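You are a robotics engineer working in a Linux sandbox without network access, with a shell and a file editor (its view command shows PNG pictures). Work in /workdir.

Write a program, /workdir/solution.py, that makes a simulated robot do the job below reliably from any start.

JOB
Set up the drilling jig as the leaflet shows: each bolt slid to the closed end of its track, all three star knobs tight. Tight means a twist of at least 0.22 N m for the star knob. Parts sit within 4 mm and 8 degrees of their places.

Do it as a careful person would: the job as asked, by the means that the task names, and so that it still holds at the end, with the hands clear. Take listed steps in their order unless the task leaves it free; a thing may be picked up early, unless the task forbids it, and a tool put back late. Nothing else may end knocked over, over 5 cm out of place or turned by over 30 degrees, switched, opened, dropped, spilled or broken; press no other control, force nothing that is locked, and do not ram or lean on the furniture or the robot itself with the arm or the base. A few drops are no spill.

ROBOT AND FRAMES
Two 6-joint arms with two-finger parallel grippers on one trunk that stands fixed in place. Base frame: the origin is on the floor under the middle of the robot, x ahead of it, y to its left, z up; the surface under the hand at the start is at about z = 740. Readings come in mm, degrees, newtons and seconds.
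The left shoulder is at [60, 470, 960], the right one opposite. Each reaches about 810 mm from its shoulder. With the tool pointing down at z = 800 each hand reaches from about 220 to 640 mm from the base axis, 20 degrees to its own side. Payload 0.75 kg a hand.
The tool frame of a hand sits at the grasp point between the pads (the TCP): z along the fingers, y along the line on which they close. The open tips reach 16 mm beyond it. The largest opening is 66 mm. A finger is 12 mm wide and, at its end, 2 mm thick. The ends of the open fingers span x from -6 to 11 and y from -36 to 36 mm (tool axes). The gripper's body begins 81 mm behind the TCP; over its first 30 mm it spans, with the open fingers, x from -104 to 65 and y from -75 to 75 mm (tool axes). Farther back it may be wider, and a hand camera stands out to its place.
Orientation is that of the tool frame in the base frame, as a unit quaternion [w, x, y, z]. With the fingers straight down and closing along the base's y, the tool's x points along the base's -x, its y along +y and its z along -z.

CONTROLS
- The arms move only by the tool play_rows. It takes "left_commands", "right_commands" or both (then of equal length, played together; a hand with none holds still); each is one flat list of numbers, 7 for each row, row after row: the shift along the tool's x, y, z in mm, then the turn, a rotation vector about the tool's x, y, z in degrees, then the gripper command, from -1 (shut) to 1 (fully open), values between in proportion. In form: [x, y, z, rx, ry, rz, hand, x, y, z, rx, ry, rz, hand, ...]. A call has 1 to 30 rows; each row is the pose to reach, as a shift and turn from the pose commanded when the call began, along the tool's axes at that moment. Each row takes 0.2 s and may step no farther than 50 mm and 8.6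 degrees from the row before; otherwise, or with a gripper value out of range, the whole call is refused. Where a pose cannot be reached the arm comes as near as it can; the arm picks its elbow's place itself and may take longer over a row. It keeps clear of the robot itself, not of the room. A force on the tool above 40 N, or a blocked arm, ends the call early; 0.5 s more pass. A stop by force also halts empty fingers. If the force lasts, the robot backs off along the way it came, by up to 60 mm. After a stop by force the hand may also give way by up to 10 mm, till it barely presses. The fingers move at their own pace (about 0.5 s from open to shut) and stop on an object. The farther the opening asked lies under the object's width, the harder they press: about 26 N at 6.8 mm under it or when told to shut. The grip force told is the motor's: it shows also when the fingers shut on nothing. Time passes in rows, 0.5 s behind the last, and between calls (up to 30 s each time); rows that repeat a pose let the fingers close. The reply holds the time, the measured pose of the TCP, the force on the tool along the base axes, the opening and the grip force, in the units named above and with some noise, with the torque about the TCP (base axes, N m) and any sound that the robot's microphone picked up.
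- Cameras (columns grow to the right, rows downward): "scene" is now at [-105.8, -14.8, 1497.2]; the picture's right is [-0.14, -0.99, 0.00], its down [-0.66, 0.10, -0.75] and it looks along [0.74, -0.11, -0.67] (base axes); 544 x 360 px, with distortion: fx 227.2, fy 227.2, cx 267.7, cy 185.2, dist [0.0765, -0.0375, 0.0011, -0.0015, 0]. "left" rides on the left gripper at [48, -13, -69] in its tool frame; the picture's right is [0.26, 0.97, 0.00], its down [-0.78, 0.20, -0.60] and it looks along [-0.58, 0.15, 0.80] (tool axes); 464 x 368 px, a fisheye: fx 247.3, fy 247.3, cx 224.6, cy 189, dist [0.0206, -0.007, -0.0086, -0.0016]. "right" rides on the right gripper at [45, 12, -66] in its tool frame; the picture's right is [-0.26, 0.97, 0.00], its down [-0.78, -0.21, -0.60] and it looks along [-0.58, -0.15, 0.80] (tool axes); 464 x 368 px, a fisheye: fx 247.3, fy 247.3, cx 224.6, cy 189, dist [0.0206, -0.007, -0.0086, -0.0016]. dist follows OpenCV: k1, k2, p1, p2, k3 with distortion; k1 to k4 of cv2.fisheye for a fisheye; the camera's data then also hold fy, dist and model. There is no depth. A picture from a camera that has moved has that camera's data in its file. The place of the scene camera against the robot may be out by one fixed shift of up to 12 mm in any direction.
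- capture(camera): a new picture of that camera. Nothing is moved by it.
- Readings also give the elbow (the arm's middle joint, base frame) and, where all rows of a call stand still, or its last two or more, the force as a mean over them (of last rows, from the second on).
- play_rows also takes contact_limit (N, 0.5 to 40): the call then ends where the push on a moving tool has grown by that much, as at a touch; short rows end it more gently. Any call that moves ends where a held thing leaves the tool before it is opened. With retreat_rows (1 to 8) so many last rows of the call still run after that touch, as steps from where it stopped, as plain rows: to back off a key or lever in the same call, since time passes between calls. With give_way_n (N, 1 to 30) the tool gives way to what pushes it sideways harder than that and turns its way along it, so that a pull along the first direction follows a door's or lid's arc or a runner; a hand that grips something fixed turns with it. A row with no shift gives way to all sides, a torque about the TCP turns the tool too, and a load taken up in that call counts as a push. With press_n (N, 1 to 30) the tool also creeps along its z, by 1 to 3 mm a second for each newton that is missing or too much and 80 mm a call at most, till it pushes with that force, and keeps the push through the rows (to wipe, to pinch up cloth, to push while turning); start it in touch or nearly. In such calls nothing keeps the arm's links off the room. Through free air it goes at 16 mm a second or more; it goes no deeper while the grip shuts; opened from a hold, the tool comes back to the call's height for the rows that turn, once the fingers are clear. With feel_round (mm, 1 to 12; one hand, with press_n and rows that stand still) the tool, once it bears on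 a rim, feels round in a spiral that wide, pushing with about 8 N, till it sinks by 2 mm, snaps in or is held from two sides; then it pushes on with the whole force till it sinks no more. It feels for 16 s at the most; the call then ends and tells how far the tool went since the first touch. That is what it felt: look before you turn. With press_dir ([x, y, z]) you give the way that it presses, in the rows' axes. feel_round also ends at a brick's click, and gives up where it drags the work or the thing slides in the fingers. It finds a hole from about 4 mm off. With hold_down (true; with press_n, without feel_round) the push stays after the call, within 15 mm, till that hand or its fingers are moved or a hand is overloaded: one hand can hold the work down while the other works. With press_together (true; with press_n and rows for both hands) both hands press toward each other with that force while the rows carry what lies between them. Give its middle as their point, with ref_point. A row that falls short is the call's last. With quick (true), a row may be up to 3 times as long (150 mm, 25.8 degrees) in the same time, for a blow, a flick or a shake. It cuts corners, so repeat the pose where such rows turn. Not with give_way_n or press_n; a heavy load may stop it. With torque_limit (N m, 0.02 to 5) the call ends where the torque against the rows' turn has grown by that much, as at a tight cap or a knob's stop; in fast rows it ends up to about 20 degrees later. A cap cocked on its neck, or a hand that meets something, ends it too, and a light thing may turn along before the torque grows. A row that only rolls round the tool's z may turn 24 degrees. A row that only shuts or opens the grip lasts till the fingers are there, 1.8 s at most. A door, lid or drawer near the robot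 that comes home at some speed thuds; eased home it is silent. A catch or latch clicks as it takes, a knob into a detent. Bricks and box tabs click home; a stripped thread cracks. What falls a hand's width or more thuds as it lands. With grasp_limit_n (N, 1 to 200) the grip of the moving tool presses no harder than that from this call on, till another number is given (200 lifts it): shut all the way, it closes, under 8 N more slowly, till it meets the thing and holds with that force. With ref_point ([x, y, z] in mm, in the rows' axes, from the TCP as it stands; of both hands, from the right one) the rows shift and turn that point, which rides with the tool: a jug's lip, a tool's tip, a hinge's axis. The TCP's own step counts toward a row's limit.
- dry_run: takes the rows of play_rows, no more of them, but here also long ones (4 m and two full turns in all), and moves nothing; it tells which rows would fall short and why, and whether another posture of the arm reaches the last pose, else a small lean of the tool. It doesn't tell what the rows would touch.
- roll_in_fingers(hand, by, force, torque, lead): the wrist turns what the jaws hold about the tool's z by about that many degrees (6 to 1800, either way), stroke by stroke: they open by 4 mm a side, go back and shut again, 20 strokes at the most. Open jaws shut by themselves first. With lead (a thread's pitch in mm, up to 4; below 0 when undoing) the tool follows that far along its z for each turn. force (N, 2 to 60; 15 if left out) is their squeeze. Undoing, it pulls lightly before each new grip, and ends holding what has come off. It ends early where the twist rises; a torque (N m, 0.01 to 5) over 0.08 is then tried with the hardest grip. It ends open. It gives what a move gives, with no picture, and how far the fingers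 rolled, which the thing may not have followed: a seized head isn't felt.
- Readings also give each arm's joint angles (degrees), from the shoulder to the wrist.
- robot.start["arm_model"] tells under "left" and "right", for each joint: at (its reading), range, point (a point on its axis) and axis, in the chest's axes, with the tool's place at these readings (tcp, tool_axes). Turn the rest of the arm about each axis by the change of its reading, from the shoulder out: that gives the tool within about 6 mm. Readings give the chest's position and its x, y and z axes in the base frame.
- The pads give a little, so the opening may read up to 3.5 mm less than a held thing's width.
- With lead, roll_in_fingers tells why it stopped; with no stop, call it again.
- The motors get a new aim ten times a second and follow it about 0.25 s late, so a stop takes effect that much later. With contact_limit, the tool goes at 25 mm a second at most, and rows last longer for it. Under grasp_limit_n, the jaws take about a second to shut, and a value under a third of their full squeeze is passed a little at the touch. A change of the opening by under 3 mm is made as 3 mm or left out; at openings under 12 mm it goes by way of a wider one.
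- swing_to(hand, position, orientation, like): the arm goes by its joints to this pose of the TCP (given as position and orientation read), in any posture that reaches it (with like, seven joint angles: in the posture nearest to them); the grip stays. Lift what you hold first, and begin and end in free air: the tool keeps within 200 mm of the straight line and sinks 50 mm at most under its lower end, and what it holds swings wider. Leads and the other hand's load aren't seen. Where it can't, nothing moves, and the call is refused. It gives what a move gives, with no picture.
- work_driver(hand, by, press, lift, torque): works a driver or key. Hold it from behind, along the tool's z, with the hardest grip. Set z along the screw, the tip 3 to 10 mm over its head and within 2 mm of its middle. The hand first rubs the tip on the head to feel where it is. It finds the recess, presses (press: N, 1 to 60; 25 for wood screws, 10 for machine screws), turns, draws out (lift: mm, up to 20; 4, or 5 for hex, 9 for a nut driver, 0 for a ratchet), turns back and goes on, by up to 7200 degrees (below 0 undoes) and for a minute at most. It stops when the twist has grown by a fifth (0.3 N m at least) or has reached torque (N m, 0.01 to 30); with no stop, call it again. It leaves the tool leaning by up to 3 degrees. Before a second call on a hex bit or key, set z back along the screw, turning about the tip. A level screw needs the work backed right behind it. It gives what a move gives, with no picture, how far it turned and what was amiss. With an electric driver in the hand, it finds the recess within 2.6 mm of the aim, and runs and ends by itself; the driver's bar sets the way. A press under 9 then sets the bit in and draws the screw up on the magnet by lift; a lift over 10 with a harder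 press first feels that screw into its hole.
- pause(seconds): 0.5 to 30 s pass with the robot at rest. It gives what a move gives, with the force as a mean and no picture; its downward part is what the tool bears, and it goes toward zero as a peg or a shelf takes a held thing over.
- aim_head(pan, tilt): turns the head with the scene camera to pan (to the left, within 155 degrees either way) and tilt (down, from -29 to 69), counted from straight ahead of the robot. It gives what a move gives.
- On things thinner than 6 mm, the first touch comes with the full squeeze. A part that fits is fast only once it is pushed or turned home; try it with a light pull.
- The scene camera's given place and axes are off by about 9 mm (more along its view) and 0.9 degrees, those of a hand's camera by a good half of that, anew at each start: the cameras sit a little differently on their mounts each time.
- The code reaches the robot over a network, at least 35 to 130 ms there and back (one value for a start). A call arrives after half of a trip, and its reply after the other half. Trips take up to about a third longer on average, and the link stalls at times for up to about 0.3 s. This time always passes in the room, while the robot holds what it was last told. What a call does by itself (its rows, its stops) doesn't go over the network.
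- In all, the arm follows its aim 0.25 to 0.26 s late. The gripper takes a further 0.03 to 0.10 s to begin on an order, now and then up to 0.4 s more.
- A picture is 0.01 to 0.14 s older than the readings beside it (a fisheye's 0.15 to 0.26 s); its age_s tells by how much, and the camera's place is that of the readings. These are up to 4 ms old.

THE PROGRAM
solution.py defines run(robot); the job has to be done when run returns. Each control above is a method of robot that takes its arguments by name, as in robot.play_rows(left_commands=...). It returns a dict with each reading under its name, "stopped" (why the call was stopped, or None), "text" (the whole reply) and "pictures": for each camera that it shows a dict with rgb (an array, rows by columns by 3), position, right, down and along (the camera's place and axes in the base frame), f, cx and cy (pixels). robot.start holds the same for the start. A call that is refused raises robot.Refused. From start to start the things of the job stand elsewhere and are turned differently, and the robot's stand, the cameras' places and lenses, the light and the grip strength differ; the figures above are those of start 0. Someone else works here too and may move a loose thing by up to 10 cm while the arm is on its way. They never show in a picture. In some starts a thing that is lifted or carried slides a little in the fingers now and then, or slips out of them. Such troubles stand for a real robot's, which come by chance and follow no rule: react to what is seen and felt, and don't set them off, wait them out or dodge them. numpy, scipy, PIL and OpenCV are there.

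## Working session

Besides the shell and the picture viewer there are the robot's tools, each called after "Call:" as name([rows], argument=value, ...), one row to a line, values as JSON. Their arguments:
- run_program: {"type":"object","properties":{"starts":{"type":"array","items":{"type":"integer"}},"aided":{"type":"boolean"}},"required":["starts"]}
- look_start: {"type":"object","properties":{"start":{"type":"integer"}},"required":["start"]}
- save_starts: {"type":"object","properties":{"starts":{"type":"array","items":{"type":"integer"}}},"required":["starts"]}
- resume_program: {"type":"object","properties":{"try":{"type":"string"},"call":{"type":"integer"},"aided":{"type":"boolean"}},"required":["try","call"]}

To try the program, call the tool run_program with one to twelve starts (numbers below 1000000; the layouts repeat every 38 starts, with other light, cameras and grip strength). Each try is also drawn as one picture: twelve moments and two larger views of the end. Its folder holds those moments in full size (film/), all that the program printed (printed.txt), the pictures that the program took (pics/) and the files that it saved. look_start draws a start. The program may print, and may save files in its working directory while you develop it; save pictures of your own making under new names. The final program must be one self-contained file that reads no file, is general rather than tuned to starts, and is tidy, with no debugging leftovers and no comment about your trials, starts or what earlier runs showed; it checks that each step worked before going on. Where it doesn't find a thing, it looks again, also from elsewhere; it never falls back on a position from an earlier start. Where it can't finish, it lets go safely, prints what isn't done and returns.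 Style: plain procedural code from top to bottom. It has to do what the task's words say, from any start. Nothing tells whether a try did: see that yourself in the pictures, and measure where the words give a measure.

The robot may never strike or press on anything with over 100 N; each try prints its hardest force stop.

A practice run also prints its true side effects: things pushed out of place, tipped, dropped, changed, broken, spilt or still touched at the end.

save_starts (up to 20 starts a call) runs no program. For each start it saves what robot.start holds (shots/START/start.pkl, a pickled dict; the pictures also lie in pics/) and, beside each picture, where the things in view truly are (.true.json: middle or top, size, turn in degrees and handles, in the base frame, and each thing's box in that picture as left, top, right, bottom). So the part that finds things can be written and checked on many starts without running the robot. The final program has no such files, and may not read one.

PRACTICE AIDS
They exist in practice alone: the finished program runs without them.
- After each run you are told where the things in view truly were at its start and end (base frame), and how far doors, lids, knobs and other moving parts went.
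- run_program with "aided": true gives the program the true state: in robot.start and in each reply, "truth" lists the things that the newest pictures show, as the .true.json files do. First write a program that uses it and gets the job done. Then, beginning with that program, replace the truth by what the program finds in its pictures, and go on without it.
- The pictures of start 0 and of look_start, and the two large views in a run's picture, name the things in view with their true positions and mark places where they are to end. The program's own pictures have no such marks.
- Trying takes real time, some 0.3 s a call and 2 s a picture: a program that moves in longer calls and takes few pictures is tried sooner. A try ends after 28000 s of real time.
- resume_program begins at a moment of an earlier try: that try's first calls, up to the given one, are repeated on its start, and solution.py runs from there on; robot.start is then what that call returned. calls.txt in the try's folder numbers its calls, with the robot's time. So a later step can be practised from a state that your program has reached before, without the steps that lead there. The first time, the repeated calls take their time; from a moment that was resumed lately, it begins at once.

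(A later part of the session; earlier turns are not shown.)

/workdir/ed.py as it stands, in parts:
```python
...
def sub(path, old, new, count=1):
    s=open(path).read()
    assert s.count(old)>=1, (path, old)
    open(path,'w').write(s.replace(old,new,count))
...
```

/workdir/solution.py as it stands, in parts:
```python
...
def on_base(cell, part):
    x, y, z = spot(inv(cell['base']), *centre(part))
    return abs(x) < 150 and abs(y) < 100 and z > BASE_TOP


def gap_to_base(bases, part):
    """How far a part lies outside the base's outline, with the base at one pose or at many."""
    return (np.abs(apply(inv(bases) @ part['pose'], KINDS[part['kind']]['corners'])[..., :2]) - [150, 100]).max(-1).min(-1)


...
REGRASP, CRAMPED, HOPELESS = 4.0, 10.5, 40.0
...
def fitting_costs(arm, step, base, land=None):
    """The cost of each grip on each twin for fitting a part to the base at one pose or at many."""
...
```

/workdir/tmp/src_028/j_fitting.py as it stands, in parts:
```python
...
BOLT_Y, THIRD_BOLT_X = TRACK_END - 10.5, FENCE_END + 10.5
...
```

```bash
cd /workdir; sed -n 1,420p solution.py
```

```text
"""Set up the drilling jig: insert, two bolts, fence, two knobs, third bolt, stop, third knob.

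Lengths are in mm and angles in degrees. A pose is a 4 x 4 matrix in the room's frame.
"""
import cv2
import numpy as np
from numpy.linalg import inv, norm
from scipy.optimize import least_squares
from scipy.spatial import ConvexHull
from scipy.spatial.transform import Rotation

TABLE = 740.0
SIDES = {'left': 1, 'right': -1}
UP = np.array([0.0, 0.0, 1.0])
DOWN = np.diag([-1.0, 1.0, -1.0, 1.0])


class Trouble(Exception):
    """A step did not go as planned."""


# ---------------------------------------------------------------- poses

def shift(x=0.0, y=0.0, z=0.0):
    pose = np.eye(4)
    pose[:3, 3] = x, y, z
    return pose


def turn(axis, degrees):
    i, j = {'x': (1, 2), 'y': (2, 0), 'z': (0, 1)}[axis]
    pose = np.eye(4)
    pose[i, i] = pose[j, j] = np.cos(np.radians(degrees))
    pose[j, i] = np.sin(np.radians(degrees))
    pose[i, j] = -pose[j, i]
    return pose


def nudge(step):
    """The pose given by a shift and a rotation vector."""
    pose = shift(*step[:3])
    pose[:3, :3] = cv2.Rodrigues(np.radians(np.asarray(step[3:], float)))[0]
    return pose


def gap(start, end):
    """Shift and rotation vector from one pose to another, along the first one's axes."""
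    step = inv(start) @ end
    return np.r_[step[:3, 3], Rotation.from_matrix(step[:3, :3]).as_rotvec(degrees=True)]


def between(start, end, count):
    """Evenly spaced poses along the straight way, without the first."""
    step = gap(start, end)
    return [start @ nudge(step * k / count) for k in range(1, count + 1)]


def apply(pose, points):
    return np.asarray(points, float) @ np.swapaxes(pose[..., :3, :3], -1, -2) + pose[..., None, :3, 3]


def spot(pose, x=0.0, y=0.0, z=0.0):
    return pose[..., :3, :] @ np.array([x, y, z, 1.0])


def unit(vectors):
    return vectors / (norm(vectors, axis=-1, keepdims=True) + 1e-9)


def heading(pose):
    return np.degrees(np.arctan2(pose[..., 1, 0], pose[..., 0, 0]))


def tilt(pose):
    return np.degrees(np.arccos(np.clip(pose[..., 2, 2], -1, 1)))


def wrap(angle, period=360.0):
    return (angle + period / 2) % period - period / 2


def flat(x, y, yaw, z=TABLE):
    return shift(x, y, z) @ turn('z', yaw)


def lattice(*axes):
    return np.stack(np.meshgrid(*axes, indexing='ij'), -1).reshape(-1, len(axes)).astype(float)


def span(half, step):
    return np.arange(-half, half + step / 2, step)


# ---------------------------------------------------------------- arm kinematics

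ELBOW_OFFSET, UPPER_ARM, FOREARM, HAND, TRUNK_FRONT = 59.5, 300.0, 300.0, 199.75, 225.0
JOINT_LOW = np.array([-120, -60, 33, -150, 14, -168])
JOINT_HIGH = np.array([120, 68, 150, 150, 116, 168])


def shoulder(side):
    return np.array([60.0, 470.0 * SIDES[side], 960.0])


def forward(side, q):
    """The tool's pose at six joint angles."""
    return (shift(*shoulder(side)) @ turn('z', q[0]) @ turn('y', q[1]) @ shift(ELBOW_OFFSET, 0, UPPER_ARM)
            @ turn('y', q[2]) @ shift(z=FOREARM) @ turn('z', q[3]) @ turn('y', q[4]) @ turn('z', q[5])
            @ shift(z=HAND))


def inverse(side, poses):
    """The joint angles for one tool pose or a stack of them; out of reach the elbow comes out straight."""
    x, y, z = np.moveaxis(spot(poses, z=-HAND) - shoulder(side), -1, 0)
    upper, out = np.hypot(ELBOW_OFFSET, UPPER_ARM), np.hypot(x, y)
    far, slope, swing = np.hypot(out, z), np.arctan2(out, z), np.arctan2(y, x)
    lift = slope - np.arccos(np.clip((upper ** 2 + far ** 2 - FOREARM ** 2) / (2 * upper * far), -1, 1))
    lift -= np.arctan2(ELBOW_OFFSET, UPPER_ARM)
    pitch = slope + np.arccos(np.clip((FOREARM ** 2 + far ** 2 - upper ** 2) / (2 * FOREARM * far), -1, 1))
    cs, ss, cp, sp = np.cos(swing), np.sin(swing), np.cos(pitch), np.sin(pitch)
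    axes = np.array([[cs * cp, ss * cp, -sp], [-ss, cs, 0 * cs], [cs * sp, ss * sp, cp]])
    wrist = np.einsum('ik...,...kj->ij...', axes, poses[..., :3, :3])
    return np.degrees(np.stack([swing, lift, pitch - lift, np.arctan2(wrist[1, 2], wrist[0, 2]),
                                np.arccos(np.clip(wrist[2, 2], -1, 1)), np.arctan2(wrist[2, 1], -wrist[2, 0])], -1))


def true_pose(side, errors, q):
    """The tool's pose once six joint offsets and a shift of the shoulder are allowed for."""
    return shift(*errors[6:]) @ forward(side, q + errors[:6])


def joints_for(arm, poses):
    return inverse(arm['side'], shift(*-arm['errors'][6:]) @ poses) - arm['errors'][:6]


def strain(arm, poses):
    """How awkward tool poses are for an arm: 0 is easy, infinite is out of reach.

    A stretched elbow and a hand near the trunk are worst.
    """
    q = joints_for(arm, poses)
    from_trunk = np.minimum(spot(poses, z=-60)[..., :1], spot(poses, z=-HAND)[..., :1]) - TRUNK_FRONT
    margin = np.concatenate([np.minimum(q - JOINT_LOW, JOINT_HIGH - q), from_trunk], -1)
    cost = np.maximum(1 - margin / [10, 6, 20, 70, 20, 40, 55], 0) ** 2 @ [1, 1, 6, 1, 1, 1, 8]
    return np.where((margin > 0).all(-1), cost, np.inf)


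# ---------------------------------------------------------------- shapes
# A shape is a set of points on edges. Each has the edge's direction, the side on which the colour
# named by its tint lies, and the normals of the two faces that meet there (zero for a plain line).
# Convex bodies tell what is hidden and where there is no room.

BRIGHT, DARK, ANY = (1, 0, 0), (-1, 0, 0), (0, 0, 0)
WOOD, YELLOW, SLATE, PAPER, RED = (0.5, 1.2, 0), (0.15, 1.5, 0), (-0.4, -1, 0), (0.5, -1, 0), (0, 0, 1.2)


def line(start, end, inward, tint, count, faces=((0, 0, 0), (0, 0, 0))):
    start, end = np.array(start, float), np.array(end, float)
    return [np.r_[start + (end - start) * (k + 0.5) / count, (end - start) / count, inward, tint, np.ravel(faces)]
            for k in range(count)]


def circle(radius, count=24, x=0.0, y=0.0):
    angles = np.arange(count) * 2 * np.pi / count
    return np.c_[x + radius * np.cos(angles), y + radius * np.sin(angles)]


def rectangle(x0, x1, y0, y1):
    return np.array([[x0, y0], [x1, y0], [x1, y1], [x0, y1]], float)


def outward(outline):
    sides = np.roll(outline, -1, 0) - outline
    return unit(np.c_[sides[:, 1], -sides[:, 0], np.zeros(len(outline))])


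def ring(outline, z, tint):
    """A painted outline, counter-clockwise, with the tint inside."""
    return [row for a, b, normal in zip(outline, np.roll(outline, -1, 0), outward(outline))
            for row in line([*a, z], [*b, z], -normal, tint, int(np.ceil(norm(b - a) / 3)))]


def prism(outline, z0, z1, tint, spacing, rims=(-1, 1)):
    """The edges of a counter-clockwise outline drawn out along z; rims names the ends that show."""
    rows, normals = [], outward(outline)
    for k, (a, b) in enumerate(zip(outline, np.roll(outline, -1, 0))):
        for end in rims:
            z, faces = z1 if end > 0 else z0, np.array([normals[k], end * UP])
            rows += line([*a, z], [*b, z], -faces.sum(0), tint, int(np.ceil(norm(b - a) / spacing)), faces)
        faces = normals[[k - 1, k]]
        rows += line([*a, z0], [*a, z1], -faces.sum(0), tint, int(np.ceil((z1 - z0) / spacing)), faces)
    return rows


def stack(outline, *heights):
    return np.concatenate([np.c_[outline, np.full(len(outline), z)] for z in heights])


def box(x0, x1, y0, y1, z0, z1):
    return stack(rectangle(x0, x1, y0, y1), z0, z1)


def convex(points, tint, spacing):
    """The edges of the convex body around some points."""
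    hull, rows = ConvexHull(points), []
    for k, (corners, neighbours) in enumerate(zip(hull.simplices, hull.neighbors)):
        for opposite, other in enumerate(neighbours):
            faces = hull.equations[[k, other], :3]
            if other > k and faces[0] @ faces[1] < 0.9999:
                a, b = points[np.delete(corners, opposite)]
                rows += line(a, b, -faces.sum(0), tint, int(np.ceil(norm(b - a) / spacing)), faces)
    return rows


def shape(rows, bodies=(), creases=0.0, frame=np.eye(4)):
    rows = np.array(rows).reshape(-1, 6, 3)
    turned, bodies = rows @ frame[:3, :3].T, [apply(frame, body) for body in bodies]
    return {'at': turned[:, 0] + frame[:3, 3], 'along': turned[:, 1], 'inward': unit(turned[:, 2]),
            'tint': rows[:, 3], 'faces': turned[:, 4:], 'creases': creases, 'bodies': bodies,
            'solids': [np.unique(ConvexHull(body).equations.round(5) + 0.0, axis=0) for body in bodies]}


def joined(first, second):
    return {key: np.r_[value, second[key]] if isinstance(value, np.ndarray) else value + second[key] for key, value in first.items()}


BASE_TOP, TRACK_X, TRACK_END, TRACK_DEPTH = 26.0, 100.0, 78.0, 8.0
POCKET, POCKET_HALF, POCKET_DEPTH = (19.7, -42.3), 25.4, 10.3
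FENCE_TOP, FLANGE_TOP, FENCE_TRACK, FENCE_END, FENCE_HOLE = 32.0, 18.0, -25.2, -50.0, 20.6
BOLT_LENGTH, KNOB_HEIGHT, STOP_PLATE, INSERT_THICK, BOARD_TOP = 40.0, 37.0, 18.0, 10.3, 9.0
BOLT_Y, THIRD_BOLT_X = TRACK_END - 10.5, FENCE_END + 10.5
SEATS = {'fence': shift(0, BOLT_Y - FENCE_HOLE, BASE_TOP)}
SEATS['stop'] = SEATS['fence'] @ shift(THIRD_BOLT_X, FENCE_TRACK, FENCE_TOP)


def pocket_rim():
    """The edges of the base's pocket, which has a notch on two sides."""
    (x, y), half, notch, gate, top, rows = POCKET, POCKET_HALF, 44.8, 13.9, BASE_TOP, []
    for s in (-1, 1):
        rows += line([x - half, y + s * half, top], [x + half, y + s * half, top], [0, s, 0], BRIGHT, 16)
        rows += line([x + s * notch, y - gate, top], [x + s * notch, y + gate, top], [s, 0, 0], BRIGHT, 10)
        for k in (-1, 1):
            corner = [x + s * half, y + k * gate, top]
            rows += line(corner, [x + s * half, y + k * half, top], [s, 0, 0], BRIGHT, 4)
            rows += line(corner, [x + s * notch, y + k * gate, top], [0, k, 0], BRIGHT, 6)
    return rows


def base_shape():
    """The plywood base: x along its length, y toward the closed ends of the tracks."""
    top = BASE_TOP
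    rows = line([-150, 100, top], [150, 100, top], [0, -1, 0], BRIGHT, 75)
    for a, b in ((-150, -112), (-88, 88), (112, 150)):
        rows += line([a, -100, top], [b, -100, top], [0, 1, 0], BRIGHT, (b - a) // 4)
    for s in (-1, 1):
        rows += line([s * 150, -100, top], [s * 150, 100, top], [-s, 0, 0], BRIGHT, 50)
        rows += line([s * TRACK_X - 4.3, TRACK_END, top], [s * TRACK_X + 4.3, TRACK_END, top], [0, 1, 0], BRIGHT, 4)
        for x in (-TRACK_X, TRACK_X):
            rows += line([x + s * 9.5, -98, top], [x + s * 9.5, TRACK_END, top], [s, 0, 0], YELLOW, 45)
            rows += line([x + s * 4.3, -90, top], [x + s * 4.3, TRACK_END, top], [s, 0, 0], ANY, 30)
    return shape(rows + pocket_rim(), [box(-150, 150, -100, 100, 0, top)])


def fence_shape(frame=np.eye(4)):
    """The fence: x toward the open end of its track, y toward the flange."""
    front, wall, back, top, low = -40.5, -10.0, 40.5, FENCE_TOP, FLANGE_TOP
    rows = line([-150, front, top], [150, front, top], [0, 1, 0], BRIGHT, 75)
    rows += line([-150, wall, top], [150, wall, top], [0, -1, 0], BRIGHT, 75)
    rows += line([-150, wall, low], [150, wall, low], [0, 1, 0], BRIGHT, 75)
    rows += line([-150, back, low], [150, back, low], [0, -1, 0], BRIGHT, 75)
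    rows += line([-150, front, top], [-150, wall, top], [1, 0, 0], BRIGHT, 10)
    rows += line([FENCE_END, FENCE_TRACK - 4.3, top], [FENCE_END, FENCE_TRACK + 4.3, top], [-1, 0, 0], BRIGHT, 4)
    for s in (-1, 1):
        rows += line([s * 150, wall, low], [s * 150, back, low], [-s, 0, 0], BRIGHT, 15)
        rows += line([150, FENCE_TRACK + s * 9.5, top], [150, FENCE_TRACK + s * 15.2, top], [-1, 0, 0], BRIGHT, 3)
        rows += line([FENCE_END, FENCE_TRACK + s * 9.5, top], [148, FENCE_TRACK + s * 9.5, top], [0, s, 0], WOOD, 50)
        rows += line([FENCE_END, FENCE_TRACK + s * 4.3, top], [140, FENCE_TRACK + s * 4.3, top], [0, s, 0], ANY, 30)
        rows += ring(circle(4.7, 16, s * TRACK_X, FENCE_HOLE), low, DARK)
    return shape(rows, [box(-150, 150, wall - 1, back, 0, low), box(-150, 150, front, wall, 0, top)], frame=frame)


def bolt_shape():
    """A bolt that stands on its head, which is longest along y."""
    head = np.r_[box(-6, 6, -7, 7, 0, 4.6), box(-3.5, 3.5, -11, 11, 0.6, 3.6)]
    shank = np.r_[stack(circle(4, 16), 3.6, BOLT_LENGTH - 1.2), stack(circle(2.8, 16), BOLT_LENGTH)]
    return shape(convex(head, ANY, 1.5) + convex(shank, ANY, 1.5), [head, shank], 0.3)


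def ends_of(model):
    """The edges of a shape that run across its z."""
    keep = np.abs(unit(model['along'])[:, 2]) < 0.5
    return {key: value[keep] if isinstance(value, np.ndarray) else value for key, value in model.items()}


def knob_shape():
    """A star knob on its hub, with a lobe along x."""
    star = circle(1, 60) * (17.15 + 2.7 * np.cos(np.arange(60) * np.pi / 5))[:, None]
    hub, neck = circle(9.8, 20), 22.2
    rows = prism(star, neck, KNOB_HEIGHT, DARK, 2.5) + prism(hub, 0, neck, DARK, 2.5, (-1,))
    rows += ring(circle(7.3), KNOB_HEIGHT, BRIGHT)
    lobes = [star[np.r_[k - 3:k + 4, k - 33:k - 26]] for k in (0, 10, 20)]
    bodies = [stack(outline, neck, KNOB_HEIGHT) for outline in lobes + [star[5::10]]]
    return shape(rows, [stack(hub, 0, neck + 1)] + bodies, 0.15)


def stop_shape():
    """The stop, from the middle of its hole's lower end; its leg hangs down on the -y side."""
    profile = np.array([[16, 0], [16, STOP_PLATE], [-29.3, STOP_PLATE], [-29.3, -30], [-15.4, -30], [-15.4, 0]])
    frame = turn('z', 90) @ turn('x', 90)
    rows = prism(profile, -18, 18, RED, 2.5)
    for z in (0, STOP_PLATE):
        rows += [np.r_[np.reshape(row[:9], (3, 3)).dot(frame[:3, :3]).ravel(), row[9:]] for row in ring(circle(4.6, 16), z, DARK)]
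    return shape(rows, [box(-29.3, 16, 0, STOP_PLATE, -18, 18), box(-29.3, -15.4, -30, STOP_PLATE, -18, 18)], 0.3, frame)


def insert_shape():
    body = box(-25, 25, -25, 25, 0, INSERT_THICK)
    return shape(convex(body, ANY, 2.5), [body], 0.6)


def board_shape(half_x, half_y, *blocks):
    body = box(-half_x, half_x, -half_y, half_y, 0, BOARD_TOP)
    return shape(convex(body, SLATE, 5), [body, *blocks])


def leaflet_shape():
    sheet = np.array([[-210, -96, 2], [210, -96, 2], [210, 38, 265], [-210, 38, 265]])
    rows = [row for a, b in zip(sheet, np.roll(sheet, -1, 0)) for row in line(a, b, sheet.mean(0) - (a + b) / 2, PAPER, 60)]
    return dict(shape(rows), bodies=[box(-220, 220, z / 2 - 125, 100, 0, z) for z in range(30, 300, 40)])


def finger_shape(width, frame):
    """The outline of the two fingers near their tips, in the given frame."""
    rows = []
    for s in (-1, 1):
        y = s * width / 2
        rows += line([-1, y + s * 0.13, 14.7], [-24.6, y + s * 6.65, -50.7], [1, 0, 0], DARK, 30)
        rows += line([0.5, y, 16], [8.5, y, 16], [0, 0, -1], DARK, 8)
        rows += line([9.7, y + s * 1.57, 15], [15.8, y + s * 15.2, -15.7], [-1, 0, -1], DARK, 20)
    return shape(rows, frame=frame)


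# ---------------------------------------------------------------- the gripper and the parts

FULL_WIDTH, PAD_X = 66.0, 3.5
BASE, POCKET_RIM, BOLT_ENDS = base_shape(), shape(pocket_rim()), ends_of(bolt_shape())
FIXTURES = {'knob board': board_shape(70, 110), 'fence board': board_shape(100, 155, box(26, 78, 52, 86, 0, 43)),
            'leaflet': leaflet_shape()}


def gripper_outline():
    """Points on the outside of the shut gripper: x, y, z, the way it opens, and how coarse the points are there."""
    sections = ((16, -1.5, 9, 2.5), (11, -3, 10, 4.5), (6, -5, 11, 7), (0, -7, 12.5, 10), (-8, -9, 14, 13),
                (-18, -12, 16, 18), (-30, -17, 20, 30), (-42, -22, 24, 40))
    fingers = [(x, s * y, z, s, z < 0) for z, back, front, thick in sections for x in (back, (back + front) / 2, front)
               for y in (0, thick) for s in (-1, 1) if y or x != (back + front) / 2]
    body = np.r_[lattice([35, 58], [-28, 0, 28], [-56]), lattice([-100, -60, -20, 20, 60], span(70, 35), [-76])]
    return np.r_[np.array(fingers, float), np.c_[body, np.zeros(len(body)), np.full(len(body), 2)]]


GRIPPER = gripper_outline()


def gripper_points(width):
    return GRIPPER[:, :3] + np.multiply.outer(width, np.outer(GRIPPER[:, 3], [0, 0.5, 0]))


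def pinches(point, azimuths, pitches, depth, width, cost=0.0):
    """Grips on a point of a part, which lies between the fingers at that depth along the tool's z.

    A grip with a cost serves only to move or turn the part, not to fit it.
    """
    return [(shift(*point) @ turn('z', azimuth) @ turn('y', pitch) @ DOWN @ shift(-PAD_X, 0, -depth), width, cost)
            for azimuth in azimuths for pitch in pitches]


def grounded(corners, way):
    """The pose of a part that is turned in some way and touches the ground, with its middle over the origin."""
    return shift(*-spot(way, *(corners.min(0) + corners.max(0)) / 2)[:2], -apply(way, corners)[:, 2].min()) @ way


def kind_of(model, symmetry, rests, grips):
    """All about one kind of part.

    A rest is a way to lie, the turn after which that looks the same again, and the cost of laying the part so.
    """
    corners = np.concatenate(model['bodies'])
    middle = (corners.min(0) + corners.max(0)) / 2
    rests = [(grounded(corners, way), period, cost) for way, period, cost in rests]
    poses, widths, costs = map(np.array, zip(*grips))
    return dict(model, corners=corners, middle=middle, rests=rests, grips=poses, widths=widths, costs=costs,
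                twins=np.array([turn('z', angle) for angle in range(0, 360, symmetry)]))


def both_ways(*angles):
    return [sign * angle for angle in angles for sign in (-1, 1)]


UPRIGHT = np.eye(4)
KINDS = {
    'insert': kind_of(insert_shape(), 90, [(UPRIGHT, 90, 0), (turn('x', 90), 180, 9)],
                      pinches((0, 0, 7), [0], span(30, 10), 12, 50)
                      + pinches((0, 0, 7), [0], both_ways(38, 46), 13, 50, 0.3)),
    'bolt': kind_of(bolt_shape(), 180, [(UPRIGHT, 180, 0), (turn('y', 93.5), 360, 1), (turn('x', 101), 360, 3)],
                    pinches((0, 0, 24), span(10, 10), range(-30, 21, 10), 7, 8)
                    + pinches((0, 0, 26), range(0, 180, 20), span(36, 18), 7, 8, 0.3)
                    + pinches((0, 0, 24), (0, 90), both_ways(42, 48, 55, 62, 75, 90, 110, 128), 13, 8, 0.3)),
    'fence': kind_of(fence_shape(), 360, [(UPRIGHT, 360, 6)],
                     pinches((0, FENCE_TRACK, 27), (0, 180), span(30, 10), 9, 30.5)),
    'knob': kind_of(knob_shape(), 60, [(UPRIGHT, 60, 0), (turn('x', 180), 60, 0.5), (turn('x', 90), 360, 0.5),
                                       (turn('x', 70), 360, 1), (turn('y', 68), 360, 9)],
                    [(shift(z=35) @ DOWN, 33, 0)]
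                    + pinches((0, 0, 29), [0], both_ways(15, 25, 35, 42, 49, 70, 90), 9, 33, 0.2)
                    + pinches((0, 0, 29), [30], both_ways(25, 35, 45), 9, 39.7, 1)
                    + pinches((0, 0, 11), (0, 30), both_ways(90, 115, 125, 133, 140, 160, 180), 10, 19.6, 0.3)),
    'stop': kind_of(stop_shape(), 360, [(turn('x', -44), 360, 0), (turn('x', 90), 360, 0.5), (turn('y', 90), 360, 0.5),
                                        (turn('y', -90), 360, 0.5), (turn('x', 180), 360, 1)],
                    pinches((0, -17, 9), (90, 270), range(-180, 180, 9), 9, 36)
                    + pinches((0, -6.6, 9), (0, 180), range(-180, 180, 10), 10, 45.3)
                    + pinches((0, -22.3, -14), (90, 270), range(-180, 180, 15), 10, 36, 1.5)
```

```bash
cd /workdir; sed -n 241p src/h_handling.py; sed -n 169p src/j_fitting.py; sed -n 44,49p src/k_steps.py; grep -n "score" src/*.py | head -20
```

```text
        if part and move['cost'] > CRAMPED and not (part.get('hemmed in') or on_base(cell, part)) and gap_to_base(cell['base'], part) < 30:
    costs = np.array([grip_costs(arm, step['kind'], part['pose'], land) + fitting_costs(arm, step, cell['base'], land) for arm in arms])
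            fence,
            knob_step('the first knob', 'fence', 'base', shift(TRACK_X, BOLT_Y, BASE_TOP + FLANGE_TOP), (0, 1), fence),
            knob_step('the second knob', 'fence', 'base', shift(-TRACK_X, BOLT_Y, BASE_TOP + FLANGE_TOP), (0, 1), None),
            bolt_step('the third bolt', 'fence', SEATS['stop'] @ shift(z=-TRACK_DEPTH) @ turn('z', 90), 161 - THIRD_BOLT_X, (129, -35), (0, 1)),
            stop,
            knob_step('the third knob', 'stop', 'fence', SEATS['stop'] @ shift(z=STOP_PLATE), (-1, 0), stop)]
src/c_vision.py:169:    scores = np.zeros((len(poses), len(shifts)))
src/c_vision.py:170:    for score, pose in zip(scores, poses):
src/c_vision.py:186:            score += (free * rise / (np.abs(rise) + 0.12)).sum(1)
src/c_vision.py:189:        score /= np.maximum(seen, 0.5 * total + 1)
src/c_vision.py:193:        p, s = np.unravel_index(scores.argmax(), scores.shape)
src/c_vision.py:194:        best.append((scores[p, s], shift(*shifts[s]) @ poses[p]))
src/c_vision.py:196:        scores[alike[:, None] & (norm(origins - origins[p, s], axis=2) < 3 * width)] = -1
src/f_survey.py:213:    return max(pose[0, 3] for score, pose in steps if score >= 0.65 * steps[0][0])
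```

```bash
cd /workdir; python - <<'E'
from ed import *
sub('src/k_steps.py', "161 - THIRD_BOLT_X, (129, -35), (0, 1)),", "161 - THIRD_BOLT_X,\n                      (129, -35), (0, 1)),")
sub('src/j_fitting.py', "+ fitting_costs(arm, step, cell['base'], land) for arm in arms])", "+ fitting_costs(arm, step, cell['base'], land)\n                      for arm in arms])")
sub('src/h_handling.py', "        if part and move['cost'] > CRAMPED and not (part.get('hemmed in') or on_base(cell, part)) and gap_to_base(cell['base'], part) < 30:",
 "        if (part and move['cost'] > CRAMPED and not (part.get('hemmed in') or on_base(cell, part))\n                and gap_to_base(cell['base'], part) < 30):")
E
python build.py final; python unused.py; python -c "import solution"; cp solution.py sol_049.py; rm -rf src_049; cp -r src src_049
```

```text
unused local sweep score
undefined []
longest lines [135, 134, 134, 134, 134, 133, 133, 131, 131, 131]
```

Call:
run_program(starts=[3012,3013,3014,3015,3016,3017,3018,3019,3020,3021,3022,3023])

```text
start 3012: the program ran to its end; ended at 1422 s after 891 calls; force stops 0; side effects: none; picture: runs/049_start3012/film.png
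truly, at the start (base frame, mm): jig base middle [511.0, -37.0, 753.0], turned 180.0 degrees; backing insert middle [392.0, -375.0, 753.0], turned 70.0 degrees; jig fence middle [500.0, -219.0, 765.0], turned -180.0 degrees; fence stop middle [600.0, -406.0, 751.0], turned -41.0 degrees; track bolt middle [455.0, 264.0, 769.0], turned 14.0 degrees; track bolt middle [515.0, 273.0, 769.0], turned -90.0 degrees; track bolt middle [590.0, 289.0, 769.0], turned 68.0 degrees; star knob middle [391.0, 369.0, 758.0], turned -1.0 degrees; star knob middle [512.0, 358.0, 767.0], turned -142.0 degrees; star knob middle [590.0, 363.0, 767.0], turned -4.0 degrees; knob board middle [515.0, 310.0, 744.0], turned -90.0 degrees; fence board middle [500.0, -270.0, 761.0], turned -90.0 degrees
truly, at the end (base frame, mm): jig base middle [387.0, 25.0, 753.0], turned -111.0 degrees; backing insert middle [341.0, 21.0, 760.0], turned -21.0 degrees; jig fence middle [432.0, 8.0, 782.0], turned -111.0 degrees; fence stop middle [416.0, 57.0, 792.0], turned -113.0 degrees; star knob middle [423.0, 54.0, 834.0], turned 148.0 degrees; star knob middle [486.0, 94.0, 802.0], turned 63.0 degrees; star knob middle [414.0, -93.0, 802.0], turned -25.0 degrees; knob board middle [515.0, 310.0, 744.0], turned -90.0 degrees; fence board middle [500.0, -270.0, 761.0], turned -90.0 degrees
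The jig is set up.

start 3013: the program ran to its end; ended at 1249 s after 780 calls; force stops 0; side effects: none; picture: runs/049_start3013/film.png
truly, at the start (base frame, mm): jig base middle [485.0, -57.0, 753.0], turned 124.0 degrees; backing insert middle [428.0, -480.0, 754.0], turned -166.0 degrees; jig fence middle [510.0, -308.0, 765.0], turned -178.0 degrees; fence stop middle [507.0, -443.0, 760.0], turned 60.0 degrees; track bolt middle [392.0, 184.0, 760.0], turned -13.0 degrees; track bolt middle [515.0, 173.0, 769.0], turned -90.0 degrees; track bolt middle [590.0, 173.0, 769.0], turned -90.0 degrees; star knob middle [447.0, 218.0, 767.0], turned 125.0 degrees; star knob middle [521.0, 268.0, 767.0], turned 37.0 degrees; star knob middle [590.0, 248.0, 767.0], turned 90.0 degrees; knob board middle [515.0, 210.0, 744.0], turned -90.0 degrees; fence board middle [488.0, -370.0, 761.0], turned -84.0 degrees
truly, at the end (base frame, mm): jig base middle [415.0, -63.0, 753.0], turned 103.0 degrees; backing insert middle [451.0, -34.0, 760.0], turned -77.0 degrees; jig fence middle [368.0, -73.0, 782.0], turned 103.0 degrees; fence stop middle [408.0, -106.0, 792.0], turned 103.0 degrees; star knob middle [371.0, -176.0, 802.0], turned 127.0 degrees; star knob middle [326.0, 19.0, 802.0], turned -57.0 degrees; star knob middle [401.0, -107.0, 834.0], turned 62.0 degrees; fence board middle [488.0, -370.0, 761.0], turned -84.0 degrees; knob board middle [515.0, 210.0, 744.0], turned -90.0 degrees
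Trouble: the knob is not where it was
The jig is set up.

start 3014: the program ran to its end; ended at 1193 s after 777 calls; force stops 0; side effects: none; picture: runs/049_start3014/film.png
truly, at the start (base frame, mm): jig base middle [476.0, -71.0, 753.0], turned -27.0 degrees; backing insert middle [490.0, -435.0, 754.0], turned -136.0 degrees; jig fence middle [492.0, -321.0, 765.0], turned 178.0 degrees; fence stop middle [612.0, -440.0, 760.0], turned 49.0 degrees; track bolt middle [369.0, 223.0, 745.0], turned -179.0 degrees; track bolt middle [501.0, 166.0, 769.0], turned -25.0 degrees; track bolt middle [620.0, 292.0, 760.0], turned -149.0 degrees; star knob middle [448.0, 354.0, 758.0], turned 172.0 degrees; star knob middle [515.0, 224.0, 767.0], turned -158.0 degrees; star knob middle [590.0, 248.0, 767.0], turned 90.0 degrees; knob board middle [515.0, 210.0, 744.0], turned -90.0 degrees; fence board middle [491.0, -371.0, 761.0], turned -92.0 degrees
truly, at the end (base frame, mm): jig base middle [412.0, -71.0, 753.0], turned -68.0 degrees; backing insert middle [381.0, -105.0, 760.0], turned -68.0 degrees; jig fence middle [456.0, -54.0, 782.0], turned -69.0 degrees; fence stop middle [411.0, -28.0, 792.0], turned -70.0 degrees; track bolt middle [418.0, -26.0, 811.0], turned -167.0 degrees; star knob middle [418.0, -26.0, 834.0], turned 162.0 degrees; star knob middle [511.0, -139.0, 802.0], turned -76.0 degrees; star knob middle [438.0, 47.0, 802.0], turned 22.0 degrees; fence board middle [491.0, -371.0, 761.0], turned -92.0 degrees; knob board middle [516.0, 212.0, 744.0], turned -91.0 degrees
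The jig is set up.

start 3015: the program ran to its end; ended at 1406 s after 879 calls; force stops 0; side effects: none; picture: runs/049_start3015/film.png
truly, at the start (base frame, mm): jig base middle [527.0, 29.0, 753.0], turned 89.0 degrees; backing insert middle [409.0, -343.0, 754.0], turned -40.0 degrees; jig fence middle [500.0, -219.0, 765.0], turned -180.0 degrees; fence stop middle [402.0, -437.0, 751.0], turned 145.0 degrees; track bolt middle [421.0, 284.0, 769.0], turned 101.0 degrees; track bolt middle [500.0, 295.0, 769.0], turned -143.0 degrees; track bolt middle [590.0, 273.0, 769.0], turned -90.0 degrees; star knob middle [347.0, 342.0, 758.0], turned 60.0 degrees; star knob middle [471.0, 348.0, 767.0], turned 44.0 degrees; star knob middle [602.0, 374.0, 767.0], turned -87.0 degrees; knob board middle [515.0, 310.0, 744.0], turned -90.0 degrees; fence board middle [500.0, -270.0, 761.0], turned -90.0 degrees
truly, at the end (base frame, mm): jig base middle [370.0, -6.0, 753.0], turned 89.0 degrees; backing insert middle [412.0, 14.0, 760.0], turned 0.0 degrees; jig fence middle [322.0, -4.0, 782.0], turned 90.0 degrees; fence stop middle [354.0, -45.0, 792.0], turned 90.0 degrees; track bolt middle [347.0, -44.0, 811.0], turned 171.0 degrees; star knob middle [347.0, -44.0, 834.0], turned 19.0 degrees; star knob middle [303.0, 95.0, 802.0], turned -64.0 degrees; star knob middle [301.0, -105.0, 802.0], turned -65.0 degrees; knob board middle [515.0, 310.0, 744.0], turned -90.0 degrees; fence board middle [500.0, -270.0, 761.0], turned -90.0 degrees
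The jig is set up.

start 3016: the program ran to its end; ended at 1286 s after 793 calls; force stops 0; side effects: none; picture: runs/049_start3016/film.png
truly, at the start (base frame, mm): jig base middle [465.0, 12.0, 753.0], turned 89.0 degrees; backing insert middle [488.0, -479.0, 745.0], turned 150.0 degrees; jig fence middle [522.0, -281.0, 765.0], turned -173.0 degrees; fence stop middle [511.0, -383.0, 760.0], turned -110.0 degrees; track bolt middle [373.0, 225.0, 745.0], turned 173.0 degrees; track bolt middle [515.0, 223.0, 769.0], turned -90.0 degrees; track bolt middle [590.0, 223.0, 769.0], turned -90.0 degrees; star knob middle [392.0, 344.0, 758.0], turned -19.0 degrees; star knob middle [515.0, 298.0, 767.0], turned 90.0 degrees; star knob middle [598.0, 295.0, 767.0], turned -94.0 degrees; knob board middle [515.0, 260.0, 744.0], turned -90.0 degrees
truly, at the end (base frame, mm): jig base middle [375.0, -29.0, 753.0], turned 90.0 degrees; backing insert middle [417.0, -9.0, 760.0], turned 0.0 degrees; jig fence middle [328.0, -28.0, 782.0], turned 90.0 degrees; fence stop middle [360.0, -68.0, 792.0], turned 90.0 degrees; track bolt middle [354.0, -67.0, 811.0], turned 174.0 degrees; star knob middle [307.0, 71.0, 802.0], turned -122.0 degrees; star knob middle [308.0, -129.0, 802.0], turned 97.0 degrees; star knob middle [354.0, -67.0, 834.0], turned -69.0 degrees; fence board middle [500.0, -320.0, 761.0], turned -90.0 degrees; knob board middle [515.0, 260.0, 744.0], turned -90.0 degrees
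Trouble: the insert is not where it was
The jig is set up.

start 3017: the program ran to its end; ended at 1308 s after 805 calls; force stops 0; side effects: none; picture: runs/049_start3017/film.png
truly, at the start (base frame, mm): jig base middle [442.0, 193.0, 753.0], turned 172.0 degrees; backing insert middle [321.0, -210.0, 754.0], turned -68.0 degrees; jig fence middle [450.0, -119.0, 765.0], turned 180.0 degrees; fence stop middle [476.0, -313.0, 751.0], turned -68.0 degrees; track bolt middle [385.0, 340.0, 769.0], turned -142.0 degrees; track bolt middle [465.0, 397.0, 769.0], turned 67.0 degrees; track bolt middle [544.0, 371.0, 769.0], turned -88.0 degrees; star knob middle [345.0, 452.0, 758.0], turned 21.0 degrees; star knob middle [408.0, 424.0, 767.0], turned -94.0 degrees; star knob middle [570.0, 465.0, 767.0], turned 70.0 degrees; knob board middle [467.0, 406.0, 744.0], turned -88.0 degrees; fence board middle [450.0, -170.0, 761.0], turned -90.0 degrees
truly, at the end (base frame, mm): jig base middle [389.0, 123.0, 753.0], turned -135.0 degrees; backing insert middle [345.0, 138.0, 760.0], turned -135.0 degrees; jig fence middle [423.0, 88.0, 782.0], turned -135.0 degrees; fence stop middle [429.0, 139.0, 792.0], turned -135.0 degrees; star knob middle [433.0, 135.0, 834.0], turned -173.0 degrees; star knob middle [508.0, 145.0, 802.0], turned 6.0 degrees; star knob middle [367.0, 4.0, 802.0], turned 10.0 degrees; knob board middle [468.0, 406.0, 744.0], turned -88.0 degrees; fence board middle [450.0, -170.0, 761.0], turned -90.0 degrees
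The jig is set up.

start 3018: the program ran to its end; ended at 1555 s after 1014 calls; force stops 0; side effects: none; picture: runs/049_start3018/film.png
truly, at the start (base frame, mm): jig base middle [514.0, 26.0, 753.0], turned -54.0 degrees; backing insert middle [407.0, -426.0, 745.0], turned 135.0 degrees; jig fence middle [529.0, -229.0, 765.0], turned 6.0 degrees; fence stop middle [519.0, -406.0, 751.0], turned -32.0 degrees; track bolt middle [409.0, 307.0, 769.0], turned 70.0 degrees; track bolt middle [515.0, 273.0, 769.0], turned -90.0 degrees; track bolt middle [600.0, 296.0, 769.0], turned -107.0 degrees; star knob middle [418.0, 394.0, 758.0], turned -98.0 degrees; star knob middle [486.0, 329.0, 767.0], turned -54.0 degrees; star knob middle [590.0, 348.0, 767.0], turned 90.0 degrees; knob board middle [515.0, 310.0, 744.0], turned -90.0 degrees; fence board middle [500.0, -270.0, 761.0], turned -90.0 degrees
truly, at the end (base frame, mm): jig base middle [387.0, 7.0, 753.0], turned -95.0 degrees; backing insert middle [343.0, -10.0, 760.0], turned 175.0 degrees; jig fence middle [435.0, 4.0, 782.0], turned -95.0 degrees; fence stop middle [407.0, 46.0, 792.0], turned -95.0 degrees; star knob middle [413.0, 46.0, 834.0], turned 111.0 degrees; star knob middle [463.0, 101.0, 802.0], turned -109.0 degrees; star knob middle [446.0, -98.0, 802.0], turned 108.0 degrees; knob board middle [515.0, 310.0, 744.0], turned -90.0 degrees; fence board middle [500.0, -270.0, 761.0], turned -90.0 degrees
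Trouble: the stop does not go on
The jig is set up.

start 3019: the program ran to its end; ended at 1354 s after 841 calls; force stops 0; side effects: none; picture: runs/049_start3019/film.png
truly, at the start (base frame, mm): jig base middle [476.0, 51.0, 753.0], turned -177.0 degrees; backing insert middle [438.0, -402.0, 750.0], turned -40.0 degrees; jig fence middle [474.0, -182.0, 765.0], turned 163.0 degrees; fence stop middle [441.0, -296.0, 760.0], turned 90.0 degrees; track bolt middle [440.0, 273.0, 769.0], turned -90.0 degrees; track bolt middle [515.0, 273.0, 769.0], turned -90.0 degrees; track bolt middle [590.0, 273.0, 769.0], turned -90.0 degrees; star knob middle [440.0, 348.0, 767.0], turned 90.0 degrees; star knob middle [515.0, 348.0, 767.0], turned 90.0 degrees; star knob middle [600.0, 379.0, 767.0], turned -158.0 degrees; knob board middle [515.0, 310.0, 744.0], turned -90.0 degrees; fence board middle [500.0, -270.0, 761.0], turned -90.0 degrees
truly, at the end (base frame, mm): jig base middle [425.0, 71.0, 753.0], turned 111.0 degrees; backing insert middle [457.0, 104.0, 760.0], turned 111.0 degrees; jig fence middle [380.0, 53.0, 782.0], turned 110.0 degrees; fence stop middle [424.0, 27.0, 792.0], turned 110.0 degrees; star knob middle [397.0, -47.0, 802.0], turned 129.0 degrees; star knob middle [418.0, 25.0, 834.0], turned 130.0 degrees; star knob middle [326.0, 140.0, 802.0], turned 14.0 degrees; knob board middle [518.0, 318.0, 744.0], turned -92.0 degrees; fence board middle [500.0, -270.0, 761.0], turned -90.0 degrees
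The jig is set up.

start 3020: the program ran to its end; ended at 1363 s after 803 calls; force stops 0; side effects: none; picture: runs/049_start3020/film.png
truly, at the start (base frame, mm): jig base middle [484.0, 54.0, 753.0], turned 34.0 degrees; backing insert middle [524.0, -369.0, 754.0], turned 56.0 degrees; jig fence middle [512.0, -221.0, 765.0], turned 178.0 degrees; fence stop middle [645.0, -396.0, 755.0], turned -139.0 degrees; track bolt middle [440.0, 273.0, 769.0], turned -90.0 degrees; track bolt middle [515.0, 273.0, 769.0], turned -90.0 degrees; track bolt middle [566.0, 283.0, 769.0], turned -16.0 degrees; star knob middle [440.0, 348.0, 767.0], turned 90.0 degrees; star knob middle [507.0, 326.0, 767.0], turned 180.0 degrees; star knob middle [600.0, 365.0, 767.0], turned -172.0 degrees; knob board middle [515.0, 310.0, 744.0], turned -90.0 degrees
truly, at the end (base frame, mm): jig base middle [385.0, 15.0, 753.0], turned 81.0 degrees; backing insert middle [429.0, 28.0, 761.0], turned -8.0 degrees; jig fence middle [337.0, 23.0, 781.0], turned 81.0 degrees; fence stop middle [362.0, -22.0, 792.0], turned 81.0 degrees; star knob middle [302.0, -74.0, 801.0], turned 109.0 degrees; star knob middle [332.0, 124.0, 803.0], turned 76.0 degrees; star knob middle [355.0, -21.0, 834.0], turned -80.0 degrees; knob board middle [515.0, 310.0, 744.0], turned -90.0 degrees; fence board middle [510.0, -271.0, 761.0], turned -92.0 degrees
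Trouble: the work is too far for the left arm
The jig is set up.

start 3021: the program ran to its end; ended at 1508 s after 916 calls; force stops 0; side effects: none; picture: runs/049_start3021/film.png
truly, at the start (base frame, mm): jig base middle [510.0, 10.0, 753.0], turned 99.0 degrees; backing insert middle [624.0, -309.0, 754.0], turned -103.0 degrees; jig fence middle [500.0, -219.0, 765.0], turned -180.0 degrees; fence stop middle [573.0, -405.0, 751.0], turned 60.0 degrees; track bolt middle [372.0, 372.0, 745.0], turned -26.0 degrees; track bolt middle [515.0, 273.0, 769.0], turned -90.0 degrees; track bolt middle [590.0, 273.0, 769.0], turned -90.0 degrees; star knob middle [440.0, 348.0, 767.0], turned 90.0 degrees; star knob middle [502.0, 359.0, 767.0], turned 110.0 degrees; star knob middle [618.0, 379.0, 767.0], turned -104.0 degrees; knob board middle [515.0, 310.0, 744.0], turned -90.0 degrees; parts bin middle [150.0, -1000.0, 910.0], turned 92.0 degrees
truly, at the end (base frame, mm): jig base middle [387.0, 28.0, 753.0], turned 84.0 degrees; backing insert middle [431.0, 44.0, 760.0], turned -96.0 degrees; jig fence middle [339.0, 34.0, 782.0], turned 84.0 degrees; fence stop middle [367.0, -9.0, 792.0], turned 85.0 degrees; track bolt middle [361.0, -8.0, 811.0], turned -12.0 degrees; star knob middle [309.0, -64.0, 802.0], turned 105.0 degrees; star knob middle [330.0, 135.0, 802.0], turned -42.0 degrees; star knob middle [361.0, -8.0, 834.0], turned -75.0 degrees; knob board middle [514.0, 309.0, 744.0], turned -90.0 degrees; fence board middle [500.0, -270.0, 761.0], turned -90.0 degrees
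Trouble: no insert can be brought to its place
Trouble: the knob is not where it was
The jig is set up.

start 3022: the program ran to its end; ended at 1630 s after 964 calls; force stops 1, the hardest at 40 N; side effects: none; picture: runs/049_start3022/film.png
truly, at the start (base frame, mm): jig base middle [528.0, 46.0, 753.0], turned 5.0 degrees; backing insert middle [452.0, -362.0, 745.0], turned -73.0 degrees; jig fence middle [500.0, -169.0, 765.0], turned -180.0 degrees; fence stop middle [561.0, -366.0, 751.0], turned -133.0 degrees; track bolt middle [391.0, 366.0, 760.0], turned -131.0 degrees; track bolt middle [502.0, 333.0, 769.0], turned 54.0 degrees; track bolt middle [590.0, 323.0, 769.0], turned -90.0 degrees; star knob middle [430.0, 499.0, 758.0], turned 75.0 degrees; star knob middle [454.0, 298.0, 767.0], turned -7.0 degrees; star knob middle [642.0, 500.0, 758.0], turned 91.0 degrees; knob board middle [515.0, 360.0, 744.0], turned -90.0 degrees; fence board middle [500.0, -220.0, 761.0], turned -90.0 degrees
truly, at the end (base frame, mm): jig base middle [419.0, 103.0, 753.0], turned 33.0 degrees; backing insert middle [458.0, 79.0, 761.0], turned -147.0 degrees; jig fence middle [393.0, 143.0, 781.0], turned 32.0 degrees; fence stop middle [377.0, 95.0, 792.0], turned 31.0 degrees; star knob middle [297.0, 106.0, 801.0], turned -68.0 degrees; star knob middle [466.0, 214.0, 803.0], turned -103.0 degrees; star knob middle [372.0, 101.0, 834.0], turned -61.0 degrees; knob board middle [515.0, 360.0, 744.0], turned -90.0 degrees; fence board middle [500.0, -220.0, 761.0], turned -90.0 degrees
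Trouble: the insert is not where it was
Trouble: the left arm was stopped (stopped in row 5 (left hand): the force on the tool passed its limit at 40 N (the readings are from after the stop); the commanded pose is now the measured one)
The jig is set up.

start 3023: the program ran to its end; ended at 1206 s after 739 calls; force stops 0; side effects: none; picture: runs/049_start3023/film.png
truly, at the start (base frame, mm): jig base middle [508.0, -3.0, 753.0], turned 4.0 degrees; backing insert middle [474.0, -414.0, 745.0], turned -120.0 degrees; jig fence middle [478.0, -243.0, 765.0], turned 24.0 degrees; fence stop middle [601.0, -376.0, 756.0], turned -16.0 degrees; track bolt middle [440.0, 273.0, 769.0], turned -90.0 degrees; track bolt middle [484.0, 266.0, 769.0], turned 133.0 degrees; track bolt middle [590.0, 273.0, 769.0], turned -90.0 degrees; star knob middle [440.0, 371.0, 767.0], turned -63.0 degrees; star knob middle [515.0, 348.0, 767.0], turned 90.0 degrees; star knob middle [588.0, 376.0, 767.0], turned -148.0 degrees; knob board middle [515.0, 310.0, 744.0], turned -90.0 degrees; fence board middle [500.0, -270.0, 761.0], turned -90.0 degrees
truly, at the end (base frame, mm): jig base middle [387.0, 78.0, 753.0], turned 81.0 degrees; backing insert middle [432.0, 91.0, 760.0], turned -9.0 degrees; jig fence middle [340.0, 86.0, 782.0], turned 80.0 degrees; fence stop middle [365.0, 42.0, 792.0], turned 81.0 degrees; star knob middle [359.0, 43.0, 834.0], turned -73.0 degrees; star knob middle [303.0, -10.0, 802.0], turned 107.0 degrees; star knob middle [336.0, 188.0, 802.0], turned 164.0 degrees; knob board middle [515.0, 310.0, 744.0], turned -90.0 degrees; fence board middle [500.0, -270.0, 761.0], turned -90.0 degrees
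The jig is set up.
```

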